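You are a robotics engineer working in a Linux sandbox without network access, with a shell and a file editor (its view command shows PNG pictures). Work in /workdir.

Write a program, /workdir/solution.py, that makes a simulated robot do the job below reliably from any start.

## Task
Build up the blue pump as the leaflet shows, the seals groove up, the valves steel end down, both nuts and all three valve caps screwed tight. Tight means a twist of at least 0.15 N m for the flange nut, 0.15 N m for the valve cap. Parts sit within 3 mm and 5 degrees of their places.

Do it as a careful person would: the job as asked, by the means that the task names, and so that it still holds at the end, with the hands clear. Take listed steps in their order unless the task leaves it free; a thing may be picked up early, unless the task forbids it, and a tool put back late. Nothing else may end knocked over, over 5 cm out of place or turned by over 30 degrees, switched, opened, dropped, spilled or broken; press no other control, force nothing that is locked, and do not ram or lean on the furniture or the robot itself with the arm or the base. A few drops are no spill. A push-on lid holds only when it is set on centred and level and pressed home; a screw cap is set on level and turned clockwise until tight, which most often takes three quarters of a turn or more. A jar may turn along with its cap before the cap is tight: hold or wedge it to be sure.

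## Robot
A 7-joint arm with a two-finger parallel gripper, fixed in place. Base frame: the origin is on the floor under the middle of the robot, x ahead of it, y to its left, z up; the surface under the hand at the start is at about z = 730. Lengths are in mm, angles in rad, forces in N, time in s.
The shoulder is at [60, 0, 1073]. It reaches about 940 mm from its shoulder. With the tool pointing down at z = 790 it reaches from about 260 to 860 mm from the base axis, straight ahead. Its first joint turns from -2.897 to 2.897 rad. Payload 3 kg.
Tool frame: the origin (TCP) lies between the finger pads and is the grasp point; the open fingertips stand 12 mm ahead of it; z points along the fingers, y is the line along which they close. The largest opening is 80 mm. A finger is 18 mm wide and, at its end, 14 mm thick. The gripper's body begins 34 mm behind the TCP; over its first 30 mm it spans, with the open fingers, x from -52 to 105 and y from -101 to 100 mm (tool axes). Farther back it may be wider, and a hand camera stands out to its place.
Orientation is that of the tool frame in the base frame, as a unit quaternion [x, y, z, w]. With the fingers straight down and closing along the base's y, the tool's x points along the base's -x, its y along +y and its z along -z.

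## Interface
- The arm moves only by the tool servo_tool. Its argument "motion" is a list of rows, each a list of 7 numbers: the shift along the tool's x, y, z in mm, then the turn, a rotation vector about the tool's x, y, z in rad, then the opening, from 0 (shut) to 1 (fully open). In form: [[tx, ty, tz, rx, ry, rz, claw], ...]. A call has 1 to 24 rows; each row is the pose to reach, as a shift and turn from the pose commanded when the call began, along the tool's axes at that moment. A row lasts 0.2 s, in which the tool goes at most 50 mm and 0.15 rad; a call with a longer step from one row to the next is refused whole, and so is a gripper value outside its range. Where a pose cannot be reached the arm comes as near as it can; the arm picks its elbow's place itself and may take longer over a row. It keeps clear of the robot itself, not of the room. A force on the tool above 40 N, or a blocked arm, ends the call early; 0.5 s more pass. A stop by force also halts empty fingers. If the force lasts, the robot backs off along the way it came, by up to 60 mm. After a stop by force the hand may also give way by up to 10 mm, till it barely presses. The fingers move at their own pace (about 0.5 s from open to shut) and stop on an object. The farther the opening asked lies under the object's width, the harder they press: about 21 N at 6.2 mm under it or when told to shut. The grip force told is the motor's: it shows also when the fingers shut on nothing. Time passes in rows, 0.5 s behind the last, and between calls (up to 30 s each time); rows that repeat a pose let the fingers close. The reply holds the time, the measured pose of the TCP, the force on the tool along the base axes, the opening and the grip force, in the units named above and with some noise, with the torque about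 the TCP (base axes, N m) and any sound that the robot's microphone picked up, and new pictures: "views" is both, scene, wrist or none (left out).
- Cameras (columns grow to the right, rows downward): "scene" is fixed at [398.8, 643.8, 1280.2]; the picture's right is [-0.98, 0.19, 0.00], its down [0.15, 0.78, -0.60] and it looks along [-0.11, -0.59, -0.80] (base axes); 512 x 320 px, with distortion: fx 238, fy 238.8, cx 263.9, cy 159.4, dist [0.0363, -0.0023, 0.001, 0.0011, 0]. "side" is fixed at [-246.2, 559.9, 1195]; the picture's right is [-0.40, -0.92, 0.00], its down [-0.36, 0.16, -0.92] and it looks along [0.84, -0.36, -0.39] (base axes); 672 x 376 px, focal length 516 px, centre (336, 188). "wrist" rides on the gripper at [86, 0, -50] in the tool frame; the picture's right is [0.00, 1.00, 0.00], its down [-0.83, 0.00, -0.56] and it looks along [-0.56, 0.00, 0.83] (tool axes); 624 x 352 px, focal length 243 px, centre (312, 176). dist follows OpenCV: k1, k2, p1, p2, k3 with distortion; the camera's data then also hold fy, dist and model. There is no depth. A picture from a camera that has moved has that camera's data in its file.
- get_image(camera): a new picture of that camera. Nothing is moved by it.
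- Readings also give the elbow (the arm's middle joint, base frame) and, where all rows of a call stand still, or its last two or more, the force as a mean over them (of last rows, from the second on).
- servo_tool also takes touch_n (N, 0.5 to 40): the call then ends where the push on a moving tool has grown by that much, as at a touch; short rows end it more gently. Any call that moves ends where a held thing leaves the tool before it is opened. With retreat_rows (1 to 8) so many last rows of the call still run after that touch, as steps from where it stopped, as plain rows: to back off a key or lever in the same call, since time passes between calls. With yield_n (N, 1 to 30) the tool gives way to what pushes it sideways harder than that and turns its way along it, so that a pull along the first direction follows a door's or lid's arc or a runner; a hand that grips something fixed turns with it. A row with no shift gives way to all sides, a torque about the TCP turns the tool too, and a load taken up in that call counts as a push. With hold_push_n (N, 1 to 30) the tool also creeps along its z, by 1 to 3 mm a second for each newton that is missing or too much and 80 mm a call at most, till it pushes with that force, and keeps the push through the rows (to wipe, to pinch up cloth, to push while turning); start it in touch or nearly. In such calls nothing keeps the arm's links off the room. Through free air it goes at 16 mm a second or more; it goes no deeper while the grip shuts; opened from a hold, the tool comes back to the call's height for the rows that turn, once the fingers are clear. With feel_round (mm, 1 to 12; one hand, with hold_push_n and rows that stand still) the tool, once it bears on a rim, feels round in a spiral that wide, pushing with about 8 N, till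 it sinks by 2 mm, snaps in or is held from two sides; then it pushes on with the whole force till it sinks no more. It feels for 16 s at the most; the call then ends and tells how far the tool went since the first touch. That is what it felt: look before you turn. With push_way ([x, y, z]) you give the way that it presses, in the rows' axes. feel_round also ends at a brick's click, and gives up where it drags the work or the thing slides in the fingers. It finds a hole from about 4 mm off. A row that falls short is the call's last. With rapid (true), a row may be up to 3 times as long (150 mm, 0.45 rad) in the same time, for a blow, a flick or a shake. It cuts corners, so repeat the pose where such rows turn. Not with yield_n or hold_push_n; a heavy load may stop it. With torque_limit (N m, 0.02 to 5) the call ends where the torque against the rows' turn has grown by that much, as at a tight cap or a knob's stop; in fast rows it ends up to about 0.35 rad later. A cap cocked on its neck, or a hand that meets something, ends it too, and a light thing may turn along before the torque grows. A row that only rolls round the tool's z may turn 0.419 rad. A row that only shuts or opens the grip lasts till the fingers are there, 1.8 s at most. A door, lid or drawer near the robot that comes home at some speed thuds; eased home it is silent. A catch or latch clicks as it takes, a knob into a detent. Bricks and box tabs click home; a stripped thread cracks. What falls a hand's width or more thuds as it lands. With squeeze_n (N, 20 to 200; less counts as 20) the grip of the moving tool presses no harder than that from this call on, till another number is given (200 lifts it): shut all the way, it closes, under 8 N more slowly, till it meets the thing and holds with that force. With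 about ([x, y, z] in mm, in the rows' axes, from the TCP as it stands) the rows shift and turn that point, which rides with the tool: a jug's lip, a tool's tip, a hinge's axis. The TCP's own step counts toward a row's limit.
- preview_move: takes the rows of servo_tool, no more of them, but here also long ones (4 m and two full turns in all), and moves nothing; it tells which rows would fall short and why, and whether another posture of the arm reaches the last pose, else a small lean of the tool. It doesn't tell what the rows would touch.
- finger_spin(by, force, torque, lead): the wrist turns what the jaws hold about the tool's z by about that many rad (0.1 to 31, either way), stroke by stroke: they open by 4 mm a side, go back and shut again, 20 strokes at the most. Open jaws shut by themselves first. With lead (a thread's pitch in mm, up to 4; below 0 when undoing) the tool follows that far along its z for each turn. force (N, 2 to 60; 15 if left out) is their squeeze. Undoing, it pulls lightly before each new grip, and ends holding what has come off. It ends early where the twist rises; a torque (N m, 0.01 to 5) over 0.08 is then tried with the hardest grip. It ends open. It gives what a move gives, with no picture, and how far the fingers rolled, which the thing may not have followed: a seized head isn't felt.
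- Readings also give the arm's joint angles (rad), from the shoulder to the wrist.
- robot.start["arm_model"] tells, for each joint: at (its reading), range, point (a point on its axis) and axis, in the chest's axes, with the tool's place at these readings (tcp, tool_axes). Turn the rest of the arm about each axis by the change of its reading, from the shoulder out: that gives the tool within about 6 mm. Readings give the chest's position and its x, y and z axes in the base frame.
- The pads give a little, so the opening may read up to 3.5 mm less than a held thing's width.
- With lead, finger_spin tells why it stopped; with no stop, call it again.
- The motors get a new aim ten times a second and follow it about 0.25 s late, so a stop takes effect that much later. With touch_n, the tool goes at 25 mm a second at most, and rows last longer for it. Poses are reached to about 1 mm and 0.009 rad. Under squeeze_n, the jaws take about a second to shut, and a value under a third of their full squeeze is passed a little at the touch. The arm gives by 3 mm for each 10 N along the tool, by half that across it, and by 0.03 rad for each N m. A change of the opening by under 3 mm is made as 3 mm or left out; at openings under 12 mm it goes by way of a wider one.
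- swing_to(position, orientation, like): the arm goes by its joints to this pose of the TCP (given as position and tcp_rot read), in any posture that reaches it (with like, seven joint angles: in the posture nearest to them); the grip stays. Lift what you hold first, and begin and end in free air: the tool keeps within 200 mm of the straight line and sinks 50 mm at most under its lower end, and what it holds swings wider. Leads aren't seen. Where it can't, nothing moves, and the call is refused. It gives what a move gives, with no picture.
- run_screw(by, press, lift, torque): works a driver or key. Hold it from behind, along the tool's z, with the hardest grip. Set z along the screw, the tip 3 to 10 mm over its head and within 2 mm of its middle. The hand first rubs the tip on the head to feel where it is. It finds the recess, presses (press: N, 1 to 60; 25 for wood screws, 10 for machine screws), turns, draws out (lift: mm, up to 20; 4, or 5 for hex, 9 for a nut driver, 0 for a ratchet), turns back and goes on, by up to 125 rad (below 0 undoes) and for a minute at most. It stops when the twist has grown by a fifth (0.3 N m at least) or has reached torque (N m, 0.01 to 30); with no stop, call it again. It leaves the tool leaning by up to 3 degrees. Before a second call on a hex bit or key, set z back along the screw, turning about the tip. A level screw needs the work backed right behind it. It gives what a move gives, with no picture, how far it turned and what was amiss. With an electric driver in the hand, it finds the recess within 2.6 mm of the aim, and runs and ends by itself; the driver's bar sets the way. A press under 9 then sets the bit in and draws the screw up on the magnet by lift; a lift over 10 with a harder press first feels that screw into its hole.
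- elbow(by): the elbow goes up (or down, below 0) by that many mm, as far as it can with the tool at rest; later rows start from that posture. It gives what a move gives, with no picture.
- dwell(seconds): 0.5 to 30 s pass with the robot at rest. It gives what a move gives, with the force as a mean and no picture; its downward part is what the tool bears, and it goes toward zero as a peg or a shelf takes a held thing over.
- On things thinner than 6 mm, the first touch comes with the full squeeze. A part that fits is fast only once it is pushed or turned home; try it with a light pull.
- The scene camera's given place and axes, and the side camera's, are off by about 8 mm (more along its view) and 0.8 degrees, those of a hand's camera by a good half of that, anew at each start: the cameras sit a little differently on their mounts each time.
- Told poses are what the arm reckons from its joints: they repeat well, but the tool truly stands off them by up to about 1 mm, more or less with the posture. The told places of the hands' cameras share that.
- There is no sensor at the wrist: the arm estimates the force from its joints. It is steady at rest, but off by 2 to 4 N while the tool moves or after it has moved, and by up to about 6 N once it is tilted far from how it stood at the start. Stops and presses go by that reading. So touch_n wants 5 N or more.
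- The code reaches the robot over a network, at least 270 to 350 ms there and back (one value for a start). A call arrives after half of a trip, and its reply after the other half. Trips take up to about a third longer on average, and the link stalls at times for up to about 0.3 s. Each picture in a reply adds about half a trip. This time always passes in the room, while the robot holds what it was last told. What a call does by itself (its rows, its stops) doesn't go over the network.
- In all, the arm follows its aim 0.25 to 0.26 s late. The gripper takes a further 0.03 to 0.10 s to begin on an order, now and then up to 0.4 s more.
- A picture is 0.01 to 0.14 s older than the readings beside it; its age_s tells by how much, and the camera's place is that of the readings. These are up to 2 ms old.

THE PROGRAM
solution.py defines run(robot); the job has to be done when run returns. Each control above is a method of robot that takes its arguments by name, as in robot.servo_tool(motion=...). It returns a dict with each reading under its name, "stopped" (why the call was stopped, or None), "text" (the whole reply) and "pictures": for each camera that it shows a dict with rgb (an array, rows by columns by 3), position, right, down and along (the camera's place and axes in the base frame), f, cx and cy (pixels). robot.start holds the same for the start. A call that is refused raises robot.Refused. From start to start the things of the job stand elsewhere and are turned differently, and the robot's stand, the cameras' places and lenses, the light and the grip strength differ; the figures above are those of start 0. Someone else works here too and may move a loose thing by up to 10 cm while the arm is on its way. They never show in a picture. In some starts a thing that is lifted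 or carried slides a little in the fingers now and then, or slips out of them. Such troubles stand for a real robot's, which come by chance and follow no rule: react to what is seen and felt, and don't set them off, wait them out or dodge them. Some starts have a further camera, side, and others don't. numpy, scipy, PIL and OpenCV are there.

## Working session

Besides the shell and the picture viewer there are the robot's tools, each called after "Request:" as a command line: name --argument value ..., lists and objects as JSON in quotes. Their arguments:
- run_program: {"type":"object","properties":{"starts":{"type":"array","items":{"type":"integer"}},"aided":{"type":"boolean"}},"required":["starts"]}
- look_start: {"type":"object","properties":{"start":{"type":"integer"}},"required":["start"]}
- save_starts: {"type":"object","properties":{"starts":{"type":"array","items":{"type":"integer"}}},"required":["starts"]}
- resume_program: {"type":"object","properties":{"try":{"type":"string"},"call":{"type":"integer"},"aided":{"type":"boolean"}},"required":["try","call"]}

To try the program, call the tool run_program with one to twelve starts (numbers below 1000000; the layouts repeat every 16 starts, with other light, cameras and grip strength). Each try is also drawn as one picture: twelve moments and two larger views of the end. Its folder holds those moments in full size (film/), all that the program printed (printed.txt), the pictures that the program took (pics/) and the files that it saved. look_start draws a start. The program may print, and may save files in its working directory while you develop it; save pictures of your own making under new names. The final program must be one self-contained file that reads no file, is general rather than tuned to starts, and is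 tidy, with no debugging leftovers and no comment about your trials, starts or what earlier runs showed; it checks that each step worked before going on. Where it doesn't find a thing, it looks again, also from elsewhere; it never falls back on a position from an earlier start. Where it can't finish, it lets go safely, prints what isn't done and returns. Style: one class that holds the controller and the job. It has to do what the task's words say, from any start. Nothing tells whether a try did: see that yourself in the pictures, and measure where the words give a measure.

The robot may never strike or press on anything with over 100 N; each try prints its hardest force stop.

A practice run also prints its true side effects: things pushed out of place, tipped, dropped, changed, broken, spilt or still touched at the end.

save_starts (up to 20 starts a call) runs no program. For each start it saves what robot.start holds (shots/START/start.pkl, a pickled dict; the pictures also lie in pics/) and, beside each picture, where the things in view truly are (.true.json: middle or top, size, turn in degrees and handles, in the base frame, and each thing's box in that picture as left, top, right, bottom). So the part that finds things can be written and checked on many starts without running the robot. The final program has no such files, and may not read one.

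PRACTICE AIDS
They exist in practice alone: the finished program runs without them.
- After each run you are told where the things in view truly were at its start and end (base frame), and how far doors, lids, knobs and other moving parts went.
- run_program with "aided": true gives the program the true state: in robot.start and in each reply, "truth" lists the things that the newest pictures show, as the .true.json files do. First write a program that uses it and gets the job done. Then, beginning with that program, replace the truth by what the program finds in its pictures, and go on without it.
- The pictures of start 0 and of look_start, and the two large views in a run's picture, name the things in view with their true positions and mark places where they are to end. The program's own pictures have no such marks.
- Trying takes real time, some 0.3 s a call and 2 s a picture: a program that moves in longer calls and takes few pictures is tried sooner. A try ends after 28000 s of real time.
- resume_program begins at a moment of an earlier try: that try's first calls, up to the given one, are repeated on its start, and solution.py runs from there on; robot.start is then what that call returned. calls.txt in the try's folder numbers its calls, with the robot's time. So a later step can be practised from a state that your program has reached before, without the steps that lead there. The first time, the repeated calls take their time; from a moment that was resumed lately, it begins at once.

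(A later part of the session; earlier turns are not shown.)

Request:
run_program --starts '[152,153,154,155,156,157,158,159,160,161,162,164]'

```text
start 152: the program ran to its end; ended at 1394 s after 827 calls; force stops 1, the hardest at 40 N; side effects: none; picture: runs/065_start152/film.png
truly, at the start (base frame, mm): alloy pump head middle [316.0, 345.0, 755.0], turned -66.0 degrees; hollow dowel middle [473.0, 531.0, 736.0], turned 74.0 degrees; hollow dowel middle [379.0, 600.0, 736.0], turned -83.0 degrees; seal retainer middle [296.0, 558.0, 735.0], turned 2.0 degrees; cup seal middle [280.0, 242.0, 734.0], turned 20.0 degrees; cage valve middle [456.0, 194.0, 742.0], turned -56.0 degrees; seal retainer middle [177.0, 463.0, 735.0], turned -155.0 degrees; cup seal middle [541.0, 493.0, 734.0], turned -45.0 degrees; cage valve middle [411.0, 253.0, 742.0], turned -133.0 degrees; seal retainer middle [108.0, 493.0, 735.0], turned -161.0 degrees; cup seal middle [413.0, 540.0, 734.0], turned 3.0 degrees; cage valve middle [580.0, 371.0, 742.0], turned 137.0 degrees; flange nut middle [579.0, 441.0, 737.0], turned -172.0 degrees; flange nut middle [548.0, 263.0, 737.0], turned -146.0 degrees; valve cap middle [419.0, 162.0, 739.0], turned -64.0 degrees; valve cap middle [457.0, 286.0, 739.0], turned -104.0 degrees
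truly, at the end (base frame, mm): alloy pump head middle [297.0, 371.0, 755.0], turned -45.0 degrees; hollow dowel middle [500.0, 341.0, 800.0], turned 140.0 degrees; hollow dowel middle [370.0, 472.0, 800.0], turned -111.0 degrees; seal retainer middle [400.0, 442.0, 799.0], turned 43.0 degrees; cup seal middle [470.0, 371.0, 808.0], turned 97.0 degrees; cage valve middle [456.0, 194.0, 742.0], turned -56.0 degrees; seal retainer middle [435.0, 407.0, 799.0], turned -142.0 degrees; cup seal middle [434.0, 403.0, 820.0], turned 5.0 degrees; seal retainer middle [470.0, 371.0, 799.0], turned -155.0 degrees; cup seal middle [399.0, 442.0, 808.0], turned 93.0 degrees; cage valve middle [580.0, 371.0, 742.0], turned 137.0 degrees; flange nut middle [579.0, 441.0, 737.0], turned -172.0 degrees; flange nut middle [548.0, 263.0, 737.0], turned -146.0 degrees; valve cap middle [419.0, 162.0, 739.0], turned -64.0 degrees; valve cap middle [457.0, 286.0, 739.0], turned -104.0 degrees; valve cap middle [678.0, 310.0, 739.0], turned 124.0 degrees
Stopped, since a head could not be fitted. Not fitted: 1 x head, 2 x nut, 3 x valve, 3 x cap.

start 153: the program ran to its end; ended at 1821 s after 807 calls; force stops 0; side effects: none; picture: runs/065_start153/film.png
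truly, at the start (base frame, mm): alloy pump head middle [304.0, 409.0, 755.0], turned -175.0 degrees; hollow dowel middle [84.0, 612.0, 736.0], turned -134.0 degrees; hollow dowel middle [80.0, 512.0, 736.0], turned -94.0 degrees; seal retainer middle [161.0, 442.0, 735.0], turned 177.0 degrees; cup seal middle [128.0, 366.0, 734.0], turned 111.0 degrees; cage valve middle [521.0, 496.0, 742.0], turned 13.0 degrees; seal retainer middle [282.0, 477.0, 735.0], turned -177.0 degrees; cup seal middle [120.0, 543.0, 734.0], turned -1.0 degrees; cage valve middle [507.0, 441.0, 742.0], turned 64.0 degrees; seal retainer middle [358.0, 655.0, 735.0], turned -93.0 degrees; cup seal middle [224.0, 685.0, 734.0], turned -109.0 degrees; cage valve middle [415.0, 643.0, 742.0], turned -107.0 degrees; flange nut middle [464.0, 629.0, 737.0], turned 132.0 degrees; flange nut middle [304.0, 657.0, 737.0], turned 124.0 degrees; valve cap middle [582.0, 451.0, 739.0], turned -62.0 degrees; valve cap middle [426.0, 472.0, 739.0], turned 18.0 degrees
truly, at the end (base frame, mm): alloy pump head middle [320.0, 545.0, 818.0], turned 180.0 degrees; hollow dowel middle [412.0, 545.0, 800.0], turned -87.0 degrees; hollow dowel middle [228.0, 545.0, 800.0], turned -99.0 degrees; seal retainer middle [370.0, 545.0, 799.0], turned 176.0 degrees; cup seal middle [370.0, 545.0, 808.0], turned 174.0 degrees; cage valve middle [320.0, 545.0, 839.0], turned 88.0 degrees; seal retainer middle [270.0, 545.0, 799.0], turned -93.0 degrees; cup seal middle [320.0, 545.0, 808.0], turned 52.0 degrees; cage valve middle [369.0, 545.0, 839.0], turned 153.0 degrees; seal retainer middle [320.0, 545.0, 799.0], turned -147.0 degrees; cup seal middle [270.0, 545.0, 808.0], turned -52.0 degrees; cage valve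 middle [269.0, 545.0, 839.0], turned -153.0 degrees; flange nut middle [412.0, 545.0, 850.0], turned -75.0 degrees; flange nut middle [228.0, 545.0, 850.0], turned 45.0 degrees; valve cap middle [320.0, 545.0, 848.0], turned 120.0 degrees; valve cap middle [270.0, 545.0, 848.0], turned 119.0 degrees

start 154: the program ran to its end; ended at 1920 s after 873 calls; force stops 0; side effects: none; picture: runs/065_start154/film.png
truly, at the start (base frame, mm): alloy pump head middle [446.0, -134.0, 755.0], turned -95.0 degrees; hollow dowel middle [455.0, 92.0, 736.0], turned 12.0 degrees; hollow dowel middle [373.0, -117.0, 736.0], turned -102.0 degrees; seal retainer middle [374.0, -203.0, 735.0], turned -5.0 degrees; cup seal middle [376.0, -9.0, 734.0], turned 70.0 degrees; cage valve middle [434.0, -311.0, 742.0], turned -93.0 degrees; seal retainer middle [627.0, -257.0, 735.0], turned 148.0 degrees; cup seal middle [665.0, -75.0, 734.0], turned 161.0 degrees; cage valve middle [508.0, -319.0, 742.0], turned -30.0 degrees; seal retainer middle [661.0, -135.0, 735.0], turned -41.0 degrees; cup seal middle [654.0, -19.0, 734.0], turned -177.0 degrees; cage valve middle [650.0, -309.0, 742.0], turned -75.0 degrees; flange nut middle [654.0, -197.0, 737.0], turned -175.0 degrees; flange nut middle [744.0, -459.0, 737.0], turned -17.0 degrees; valve cap middle [354.0, -398.0, 739.0], turned -8.0 degrees; valve cap middle [415.0, -425.0, 739.0], turned -95.0 degrees
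truly, at the end (base frame, mm): alloy pump head middle [545.0, -170.0, 818.0], turned -90.0 degrees; hollow dowel middle [545.0, -262.0, 800.0], turned 42.0 degrees; hollow dowel middle [545.0, -78.0, 800.0], turned -12.0 degrees; seal retainer middle [545.0, -220.0, 799.0], turned 85.0 degrees; cup seal middle [545.0, -170.0, 808.0], turned 157.0 degrees; cage valve middle [545.0, -220.0, 839.0], turned -8.0 degrees; cup seal middle [545.0, -120.0, 808.0], turned -154.0 degrees; cage valve middle [545.0, -120.0, 839.0], turned -30.0 degrees; seal retainer middle [545.0, -170.0, 799.0], turned -91.0 degrees; cup seal middle [545.0, -220.0, 808.0], turned -150.0 degrees; flange nut middle [545.0, -262.0, 850.0], turned 75.0 degrees; flange nut middle [545.0, -78.0, 850.0], turned -164.0 degrees; valve cap middle [545.0, -220.0, 848.0], turned 91.0 degrees; valve cap middle [545.0, -120.0, 848.0], turned 30.0 degrees; valve cap middle [545.0, -170.0, 848.0], turned 90.0 degrees; leaflet middle [855.0, -205.0, 863.0], turned -97.0 degrees

start 155: the program ran to its end; ended at 2327 s after 1114 calls; force stops 0; side effects: none; picture: runs/065_start155/film.png
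truly, at the start (base frame, mm): alloy pump head middle [335.0, 267.0, 755.0], turned 159.0 degrees; hollow dowel middle [322.0, 625.0, 736.0], turned -156.0 degrees; hollow dowel middle [535.0, 475.0, 736.0], turned -163.0 degrees; seal retainer middle [193.0, 491.0, 735.0], turned -11.0 degrees; cup seal middle [187.0, 374.0, 734.0], turned 149.0 degrees; cage valve middle [518.0, 182.0, 742.0], turned -27.0 degrees; seal retainer middle [499.0, 548.0, 735.0], turned -31.0 degrees; cup seal middle [360.0, 519.0, 734.0], turned -79.0 degrees; cage valve middle [482.0, 204.0, 742.0], turned -36.0 degrees; seal retainer middle [285.0, 467.0, 735.0], turned -2.0 degrees; cup seal middle [584.0, 406.0, 734.0], turned -133.0 degrees; cage valve middle [705.0, 367.0, 742.0], turned -95.0 degrees; flange nut middle [736.0, 246.0, 737.0], turned 140.0 degrees; flange nut middle [646.0, 422.0, 737.0], turned 94.0 degrees; valve cap middle [629.0, 76.0, 739.0], turned -75.0 degrees; valve cap middle [562.0, 148.0, 739.0], turned 169.0 degrees
truly, at the end (base frame, mm): alloy pump head middle [471.0, 371.0, 818.0], turned 135.0 degrees; hollow dowel middle [536.0, 306.0, 800.0], turned -136.0 degrees; hollow dowel middle [405.0, 436.0, 800.0], turned 129.0 degrees; seal retainer middle [506.0, 336.0, 799.0], turned 4.0 degrees; cup seal middle [506.0, 336.0, 808.0], turned 172.0 degrees; cage valve middle [471.0, 371.0, 839.0], turned -14.0 degrees; seal retainer middle [435.0, 407.0, 799.0], turned 35.0 degrees; cup seal middle [470.0, 371.0, 808.0], turned -22.0 degrees; cage valve middle [435.0, 407.0, 839.0], turned 29.0 degrees; seal retainer middle [470.0, 371.0, 799.0], turned 19.0 degrees; cup seal middle [435.0, 407.0, 808.0], turned 164.0 degrees; cage valve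 middle [506.0, 336.0, 839.0], turned -35.0 degrees; flange nut middle [405.0, 436.0, 850.0], turned -59.0 degrees; flange nut middle [535.0, 306.0, 850.0], turned -178.0 degrees; valve cap middle [471.0, 371.0, 848.0], turned 135.0 degrees; valve cap middle [506.0, 336.0, 848.0], turned -105.0 degrees
Stopped, since no cap could be picked up. Not fitted: 1 x cap.

start 156: the program ran to its end; ended at 2177 s after 1011 calls; force stops 0; side effects: none; picture: runs/065_start156/film.png
truly, at the start (base frame, mm): alloy pump head middle [360.0, 151.0, 755.0], turned -65.0 degrees; hollow dowel middle [294.0, 522.0, 736.0], turned 141.0 degrees; hollow dowel middle [215.0, 401.0, 736.0], turned -180.0 degrees; seal retainer middle [329.0, 342.0, 735.0], turned 34.0 degrees; cup seal middle [282.0, 312.0, 734.0], turned -100.0 degrees; cage valve middle [486.0, 72.0, 742.0], turned -56.0 degrees; seal retainer middle [268.0, 422.0, 735.0], turned 169.0 degrees; cup seal middle [366.0, 551.0, 734.0], turned 82.0 degrees; cage valve middle [529.0, 142.0, 742.0], turned -6.0 degrees; seal retainer middle [423.0, 233.0, 735.0], turned 141.0 degrees; cup seal middle [513.0, 381.0, 734.0], turned 53.0 degrees; cage valve middle [662.0, 300.0, 742.0], turned -29.0 degrees; flange nut middle [589.0, 372.0, 737.0], turned 178.0 degrees; flange nut middle [763.0, 170.0, 737.0], turned 101.0 degrees; valve cap middle [609.0, -4.0, 739.0], turned -133.0 degrees; valve cap middle [591.0, 55.0, 739.0], turned -32.0 degrees
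truly, at the end (base frame, mm): alloy pump head middle [470.0, 300.0, 818.0], turned -45.0 degrees; hollow dowel middle [535.0, 235.0, 800.0], turned 147.0 degrees; hollow dowel middle [405.0, 365.0, 800.0], turned 151.0 degrees; seal retainer middle [435.0, 336.0, 799.0], turned 172.0 degrees; cup seal middle [470.0, 300.0, 808.0], turned -34.0 degrees; cage valve middle [506.0, 265.0, 839.0], turned 24.0 degrees; seal retainer middle [506.0, 265.0, 799.0], turned -166.0 degrees; cup seal middle [506.0, 265.0, 808.0], turned 112.0 degrees; cage valve middle [470.0, 300.0, 839.0], turned 73.0 degrees; seal retainer middle [470.0, 300.0, 799.0], turned -129.0 degrees; cup seal middle [435.0, 336.0, 808.0], turned -37.0 degrees; cage valve middle [435.0, 336.0, 839.0], turned 59.0 degrees; flange nut middle [405.0, 366.0, 850.0], turned -120.0 degrees; flange nut middle [535.0, 235.0, 850.0], turned -120.0 degrees; valve cap middle [435.0, 335.0, 848.0], turned 77.0 degrees; valve cap middle [506.0, 265.0, 848.0], turned 135.0 degrees

start 157: the program ran to its end; ended at 2016 s after 915 calls; force stops 0; side effects: none; picture: runs/065_start157/film.png
truly, at the start (base frame, mm): alloy pump head middle [326.0, 271.0, 755.0], turned -42.0 degrees; hollow dowel middle [544.0, 312.0, 736.0], turned 15.0 degrees; hollow dowel middle [318.0, 363.0, 736.0], turned -180.0 degrees; seal retainer middle [157.0, 407.0, 735.0], turned -63.0 degrees; cup seal middle [54.0, 439.0, 734.0], turned -47.0 degrees; cage valve middle [502.0, 150.0, 742.0], turned -15.0 degrees; seal retainer middle [319.0, 675.0, 735.0], turned 178.0 degrees; cup seal middle [288.0, 623.0, 734.0], turned 138.0 degrees; cage valve middle [490.0, 223.0, 742.0], turned -20.0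 degrees; seal retainer middle [258.0, 471.0, 735.0], turned 151.0 degrees; cup seal middle [412.0, 578.0, 734.0], turned 106.0 degrees; cage valve middle [551.0, 233.0, 742.0], turned -4.0 degrees; flange nut middle [538.0, 99.0, 737.0], turned 40.0 degrees; flange nut middle [598.0, 369.0, 737.0], turned -28.0 degrees; valve cap middle [347.0, 149.0, 739.0], turned -122.0 degrees; valve cap middle [587.0, 199.0, 739.0], turned 43.0 degrees
truly, at the end (base frame, mm): alloy pump head middle [400.0, 371.0, 818.0], turned -45.0 degrees; hollow dowel middle [335.0, 436.0, 800.0], turned -28.0 degrees; seal retainer middle [435.0, 336.0, 799.0], turned -53.0 degrees; cup seal middle [400.0, 372.0, 808.0], turned -45.0 degrees; cage valve middle [435.0, 336.0, 839.0], turned 55.0 degrees; seal retainer middle [400.0, 371.0, 799.0], turned -103.0 degrees; cup seal middle [435.0, 336.0, 808.0], turned 158.0 degrees; cage valve middle [400.0, 372.0, 839.0], turned 40.0 degrees; seal retainer middle [364.0, 407.0, 799.0], turned -75.0 degrees; cup seal middle [364.0, 407.0, 808.0], turned 172.0 degrees; cage valve middle [365.0, 407.0, 839.0], turned 20.0 degrees; flange nut middle [334.0, 436.0, 850.0], turned 177.0 degrees; flange nut middle [465.0, 306.0, 850.0], turned -1.0 degrees; valve cap middle [436.0, 336.0, 848.0], turned -45.0 degrees; valve cap middle [400.0, 371.0, 848.0], turned -164.0 degrees; valve cap middle [365.0, 407.0, 848.0], turned -105.0 degrees

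start 158: the program ran to its end; ended at 1996 s after 894 calls; force stops 0; side effects: none; picture: runs/065_start158/film.png
truly, at the start (base frame, mm): alloy pump head middle [445.0, 205.0, 755.0], turned -45.0 degrees; hollow dowel middle [603.0, 374.0, 736.0], turned 62.0 degrees; hollow dowel middle [334.0, 477.0, 736.0], turned -135.0 degrees; seal retainer middle [361.0, 381.0, 735.0], turned -48.0 degrees; cup seal middle [248.0, 301.0, 734.0], turned 125.0 degrees; cage valve middle [638.0, 18.0, 742.0], turned -45.0 degrees; seal retainer middle [348.0, 216.0, 735.0], turned -31.0 degrees; cup seal middle [476.0, 459.0, 734.0], turned 159.0 degrees; cage valve middle [702.0, 145.0, 742.0], turned 29.0 degrees; seal retainer middle [224.0, 388.0, 735.0], turned -3.0 degrees; cup seal middle [651.0, 345.0, 734.0], turned -39.0 degrees; cage valve middle [677.0, 217.0, 742.0], turned -44.0 degrees; flange nut middle [776.0, 186.0, 737.0], turned -93.0 degrees; flange nut middle [869.0, 238.0, 737.0], turned 32.0 degrees; valve cap middle [425.0, 118.0, 739.0], turned 58.0 degrees; valve cap middle [643.0, 189.0, 739.0], turned 108.0 degrees
truly, at the end (base frame, mm): alloy pump head middle [542.0, 301.0, 818.0], turned -45.0 degrees; hollow dowel middle [606.0, 235.0, 800.0], turned -110.0 degrees; seal retainer middle [541.0, 300.0, 799.0], turned -38.0 degrees; cup seal middle [576.0, 265.0, 808.0], turned 161.0 degrees; cage valve middle [542.0, 301.0, 839.0], turned 100.0 degrees; seal retainer middle [506.0, 336.0, 799.0], turned 59.0 degrees; cup seal middle [541.0, 300.0, 808.0], turned 164.0 degrees; cage valve middle [577.0, 265.0, 839.0], turned 83.0 degrees; seal retainer middle [576.0, 265.0, 799.0], turned 23.0 degrees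; flange nut middle [476.0, 366.0, 850.0], turned -119.0 degrees; valve cap middle [577.0, 265.0, 848.0], turned 136.0 degrees; valve cap middle [506.0, 336.0, 848.0], turned -165.0 degrees; valve cap middle [542.0, 301.0, 848.0], turned -44.0 degrees; leaflet middle [737.0, 542.0, 863.0], turned -44.0 degrees; brass jet middle [325.0, 538.0, 740.0], turned -22.0 degrees; brass jet middle [272.0, 485.0, 740.0], turned -45.0 degrees

start 159: the program ran to its end; ended at 2038 s after 916 calls; force stops 0; side effects: none; picture: runs/065_start159/film.png
truly, at the start (base frame, mm): alloy pump head middle [421.0, 313.0, 755.0], turned 130.0 degrees; hollow dowel middle [514.0, 299.0, 736.0], turned -142.0 degrees; hollow dowel middle [529.0, 511.0, 736.0], turned 84.0 degrees; seal retainer middle [393.0, 664.0, 735.0], turned 101.0 degrees; cup seal middle [326.0, 445.0, 734.0], turned 34.0 degrees; cage valve middle [580.0, 170.0, 742.0], turned -64.0 degrees; seal retainer middle [581.0, 460.0, 735.0], turned -118.0 degrees; cup seal middle [308.0, 334.0, 734.0], turned -60.0 degrees; cage valve middle [605.0, 202.0, 742.0], turned -13.0 degrees; seal retainer middle [423.0, 517.0, 735.0], turned -89.0 degrees; cup seal middle [271.0, 482.0, 734.0], turned -174.0 degrees; cage valve middle [554.0, 224.0, 742.0], turned 36.0 degrees; flange nut middle [472.0, 564.0, 737.0], turned 138.0 degrees; flange nut middle [727.0, 223.0, 737.0], turned 66.0 degrees; valve cap middle [419.0, 205.0, 739.0], turned -23.0 degrees; valve cap middle [507.0, 189.0, 739.0], turned -76.0 degrees
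truly, at the end (base frame, mm): alloy pump head middle [540.0, 371.0, 818.0], turned 135.0 degrees; hollow dowel middle [606.0, 306.0, 800.0], turned -173.0 degrees; seal retainer middle [541.0, 371.0, 799.0], turned 46.0 degrees; cup seal middle [505.0, 406.0, 808.0], turned 52.0 degrees; cage valve middle [576.0, 336.0, 839.0], turned 6.0 degrees; seal retainer middle [505.0, 406.0, 799.0], turned -49.0 degrees; cup seal middle [576.0, 336.0, 808.0], turned -21.0 degrees; cage valve middle [541.0, 371.0, 839.0], turned 17.0 degrees; seal retainer middle [576.0, 336.0, 799.0], turned -39.0 degrees; cup seal middle [541.0, 371.0, 808.0], turned -147.0 degrees; flange nut middle [476.0, 436.0, 850.0], turned -176.0 degrees; flange nut middle [606.0, 306.0, 850.0], turned -178.0 degrees; valve cap middle [576.0, 336.0, 848.0], turned 14.0 degrees; valve cap middle [540.0, 371.0, 848.0], turned 14.0 degrees; valve cap middle [505.0, 407.0, 848.0], turned 75.0 degrees; leaflet middle [755.0, 535.0, 863.0], turned -45.0 degrees

start 160: the program ran to its end; ended at 1804 s after 815 calls; force stops 2, the hardest at 40 N; side effects: none; picture: runs/065_start160/film.png
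truly, at the start (base frame, mm): alloy pump head middle [457.0, 164.0, 755.0], turned -46.0 degrees; hollow dowel middle [700.0, 425.0, 736.0], turned 68.0 degrees; hollow dowel middle [496.0, 572.0, 736.0], turned 25.0 degrees; seal retainer middle [376.0, 527.0, 735.0], turned 139.0 degrees; cup seal middle [410.0, 332.0, 734.0], turned 84.0 degrees; cage valve middle [583.0, 69.0, 742.0], turned 85.0 degrees; seal retainer middle [649.0, 455.0, 735.0], turned -154.0 degrees; cup seal middle [449.0, 431.0, 734.0], turned -127.0 degrees; cage valve middle [576.0, 180.0, 742.0], turned -40.0 degrees; seal retainer middle [467.0, 278.0, 735.0], turned -30.0 degrees; cup seal middle [534.0, 522.0, 734.0], turned -101.0 degrees; cage valve middle [717.0, 342.0, 742.0], turned 15.0 degrees; flange nut middle [750.0, 303.0, 737.0], turned 44.0 degrees; flange nut middle [771.0, 248.0, 737.0], turned -51.0 degrees; valve cap middle [613.0, 14.0, 739.0], turned 90.0 degrees; valve cap middle [689.0, 112.0, 739.0], turned -22.0 degrees
truly, at the end (base frame, mm): alloy pump head middle [577.0, 336.0, 818.0], turned -45.0 degrees; hollow dowel middle [512.0, 401.0, 800.0], turned 134.0 degrees; hollow dowel middle [641.0, 271.0, 800.0], turned 80.0 degrees; seal retainer middle [576.0, 336.0, 799.0], turned 149.0 degrees; cup seal middle [612.0, 301.0, 808.0], turned 158.0 degrees; cage valve middle [576.0, 336.0, 839.0], turned 160.0 degrees; seal retainer middle [541.0, 371.0, 799.0], turned -99.0 degrees; cup seal middle [541.0, 371.0, 808.0], turned -113.0 degrees; cage valve middle [612.0, 300.0, 839.0], turned 31.0 degrees; seal retainer middle [611.0, 300.0, 799.0], turned 40.0 degrees; cup seal middle [576.0, 336.0, 808.0], turned -21.0 degrees; cage valve middle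 [541.0, 371.0, 839.0], turned -31.0 degrees; flange nut middle [511.0, 401.0, 850.0], turned 1.0 degrees; flange nut middle [641.0, 271.0, 850.0], turned -60.0 degrees; valve cap middle [577.0, 336.0, 848.0], turned 135.0 degrees; valve cap middle [612.0, 301.0, 848.0], turned 75.0 degrees

start 161: the program ran to its end; ended at 1926 s after 857 calls; force stops 0; side effects: none; picture: runs/065_start161/film.png
truly, at the start (base frame, mm): alloy pump head middle [484.0, -130.0, 755.0], turned 79.0 degrees; hollow dowel middle [572.0, 179.0, 736.0], turned 87.0 degrees; hollow dowel middle [471.0, 6.0, 736.0], turned -151.0 degrees; seal retainer middle [492.0, 94.0, 735.0], turned -165.0 degrees; cup seal middle [397.0, -13.0, 734.0], turned -1.0 degrees; cage valve middle [637.0, -318.0, 742.0], turned -132.0 degrees; seal retainer middle [400.0, 221.0, 735.0], turned -44.0 degrees; cup seal middle [713.0, 252.0, 734.0], turned 155.0 degrees; seal retainer middle [685.0, 79.0, 735.0], turned 40.0 degrees; cup seal middle [618.0, 194.0, 734.0], turned 13.0 degrees; cage valve middle [706.0, -166.0, 742.0], turned -68.0 degrees; flange nut middle [775.0, -242.0, 737.0], turned -50.0 degrees; flange nut middle [705.0, -10.0, 737.0], turned -148.0 degrees; valve cap middle [609.0, -255.0, 739.0], turned -133.0 degrees; valve cap middle [700.0, -62.0, 739.0], turned -178.0 degrees; castor middle [487.0, 312.0, 763.0], turned -82.0 degrees
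truly, at the end (base frame, mm): alloy pump head middle [595.0, -71.0, 818.0], turned 90.0 degrees; hollow dowel middle [595.0, -162.0, 800.0], turned 127.0 degrees; hollow dowel middle [595.0, 22.0, 800.0], turned -27.0 degrees; seal retainer middle [595.0, -70.0, 799.0], turned -165.0 degrees; cup seal middle [595.0, -70.0, 808.0], turned 82.0 degrees; cage valve middle [595.0, -121.0, 839.0], turned -73.0 degrees; seal retainer middle [595.0, -20.0, 799.0], turned 52.0 degrees; cup seal middle [595.0, -20.0, 808.0], turned 83.0 degrees; seal retainer middle [595.0, -120.0, 799.0], turned 54.0 degrees; cup seal middle [595.0, -120.0, 808.0], turned 35.0 degrees; flange nut middle [595.0, -162.0, 850.0], turned 14.0 degrees; flange nut middle [595.0, 22.0, 850.0], turned -103.0 degrees; valve cap middle [595.0, -121.0, 848.0], turned -29.0 degrees; valve cap middle [595.0, -71.0, 848.0], turned -150.0 degrees; valve cap middle [595.0, -21.0, 848.0], turned 90.0 degrees; leaflet middle [884.0, 10.0, 863.0], turned -94.0 degrees

start 162: the program ran to its end; ended at 2092 s after 982 calls; force stops 0; side effects: none; picture: runs/065_start162/film.png
truly, at the start (base frame, mm): alloy pump head middle [336.0, -422.0, 755.0], turned 62.0 degrees; hollow dowel middle [620.0, -505.0, 736.0], turned 34.0 degrees; hollow dowel middle [441.0, -273.0, 736.0], turned -43.0 degrees; seal retainer middle [444.0, -600.0, 735.0], turned -122.0 degrees; cup seal middle [475.0, -147.0, 734.0], turned 62.0 degrees; cage valve middle [239.0, -390.0, 742.0], turned -163.0 degrees; seal retainer middle [723.0, -527.0, 735.0], turned -122.0 degrees; cup seal middle [559.0, -478.0, 734.0], turned 42.0 degrees; cage valve middle [233.0, -630.0, 742.0], turned -140.0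 degrees; seal retainer middle [496.0, -523.0, 735.0], turned 70.0 degrees; cup seal middle [582.0, -411.0, 734.0], turned -46.0 degrees; cage valve middle [327.0, -689.0, 742.0], turned -80.0 degrees; flange nut middle [517.0, -592.0, 737.0], turned -62.0 degrees; flange nut middle [142.0, -692.0, 737.0], turned 78.0 degrees; valve cap middle [305.0, -328.0, 739.0], turned 5.0 degrees; valve cap middle [235.0, -717.0, 739.0], turned 170.0 degrees
truly, at the end (base frame, mm): alloy pump head middle [406.0, -506.0, 818.0], turned 45.0 degrees; hollow dowel middle [471.0, -441.0, 800.0], turned 128.0 degrees; hollow dowel middle [341.0, -571.0, 800.0], turned 13.0 degrees; seal retainer middle [371.0, -541.0, 799.0], turned 168.0 degrees; cup seal middle [371.0, -541.0, 808.0], turned 76.0 degrees; cage valve middle [371.0, -541.0, 839.0], turned -98.0 degrees; seal retainer middle [407.0, -506.0, 799.0], turned 68.0 degrees; cup seal middle [442.0, -470.0, 808.0], turned 135.0 degrees; cage valve middle [406.0, -506.0, 839.0], turned -70.0 degrees; seal retainer middle [442.0, -470.0, 799.0], turned 51.0 degrees; cup seal middle [407.0, -506.0, 808.0], turned -53.0 degrees; flange nut middle [472.0, -441.0, 850.0], turned 30.0 degrees; flange nut middle [342.0, -571.0, 850.0], turned -90.0 degrees; valve cap middle [371.0, -541.0, 848.0], turned 46.0 degrees; valve cap middle [406.0, -506.0, 848.0], turned -15.0 degrees; valve cap middle [441.0, -470.0, 848.0], turned -76.0 degrees

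start 164: the program ran to its end; ended at 2243 s after 855 calls; force stops 0; side effects: none; picture: runs/065_start164/film.png
truly, at the start (base frame, mm): alloy pump head middle [396.0, 318.0, 755.0], turned 122.0 degrees; hollow dowel middle [252.0, 416.0, 736.0], turned 127.0 degrees; hollow dowel middle [330.0, 658.0, 736.0], turned 168.0 degrees; seal retainer middle [179.0, 390.0, 735.0], turned -42.0 degrees; cup seal middle [326.0, 243.0, 734.0], turned 125.0 degrees; cage valve middle [487.0, 69.0, 742.0], turned -158.0 degrees; seal retainer middle [480.0, 544.0, 735.0], turned 160.0 degrees; cup seal middle [512.0, 480.0, 734.0], turned -98.0 degrees; cage valve middle [442.0, 143.0, 742.0], turned -130.0 degrees; seal retainer middle [333.0, 521.0, 735.0], turned 14.0 degrees; cup seal middle [388.0, 601.0, 734.0], turned -88.0 degrees; cage valve middle [633.0, 290.0, 742.0], turned -38.0 degrees; flange nut middle [769.0, 303.0, 737.0], turned -59.0 degrees; flange nut middle [705.0, 285.0, 737.0], turned 131.0 degrees; valve cap middle [386.0, 194.0, 739.0], turned -123.0 degrees; valve cap middle [558.0, 53.0, 739.0], turned 10.0 degrees
truly, at the end (base frame, mm): alloy pump head middle [471.0, 371.0, 818.0], turned 135.0 degrees; hollow dowel middle [535.0, 306.0, 800.0], turned 147.0 degrees; hollow dowel middle [405.0, 437.0, 800.0], turned 178.0 degrees; seal retainer middle [506.0, 336.0, 799.0], turned -27.0 degrees; cup seal middle [470.0, 371.0, 808.0], turned -141.0 degrees; cage valve middle [506.0, 336.0, 839.0], turned -80.0 degrees; seal retainer middle [435.0, 407.0, 799.0], turned -95.0 degrees; cup seal middle [435.0, 407.0, 808.0], turned 164.0 degrees; cage valve middle [471.0, 371.0, 839.0], turned -59.0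 degrees; seal retainer middle [470.0, 372.0, 799.0], turned 54.0 degrees; cup seal middle [506.0, 336.0, 808.0], turned -51.0 degrees; cage valve middle [436.0, 407.0, 839.0], turned 60.0 degrees; flange nut middle [405.0, 436.0, 850.0], turned 61.0 degrees; flange nut middle [535.0, 306.0, 850.0], turned -179.0 degrees; valve cap middle [506.0, 336.0, 848.0], turned -46.0 degrees; valve cap middle [471.0, 371.0, 848.0], turned -165.0 degrees
```

```bash
cd /workdir; ls; wc -l src/*.py; ls runs | tail -15
```

```text
__pycache__
cl.py
crops.py
devlog.py
ed.py
exp.py
final.py
final.sh
fit0.py
geo.py
jt.py
last.py
lib0.py
lib1.py
lint.py
mk.sh
mkdev.py
mkds.py
mkfd.py
mkih.py
mkmaps.py
mkx.sh
mont.py
o.sh
pics
rp.py
rs.py
runs
shots
slips.py
solution.py
src
src_v1
src_v2
src_v3
src_v4
src_v5
src_v6
src_v7
src_v8
src_v9
st.py
start0
t1.py
t10.py
t11.py
t12.py
t13.py
t14.py
t15.py
t16.py
t17.py
t18.py
t19.py
t2.py
t20.py
t21.py
t22.py
t23.py
t24.py
t25.py
t26.py
t27.py
t28.py
t29.py
t3.py
t30.py
t31.py
t32.py
t33.py
t34.py
t35.py
t36.py
t37.py
t38.py
t39.py
t4.py
t40.py
t41.py
t42.py
t43.py
t44.py
t45.py
t46.py
t47.py
t48.py
t49.py
t5.py
t50.py
t51.py
t52.py
t53.py
t54.py
t55.py
t56.py
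t6.py
t7.py
t8.py
t9.py
v
x
zoom.py
  374 src/a_head.py
  117 src/b_arm.py
  250 src/c_cam.py
  295 src/d_see.py
   69 src/dev.py
  211 src/e_plan.py
  494 src/f_job.py
   19 src/z_tmp.py
 1829 total
062_start151
063_start3
064_start143
065_start152
065_start153
065_start154
065_start155
065_start156
065_start157
065_start158
065_start159
065_start160
065_start161
065_start162
065_start164
```

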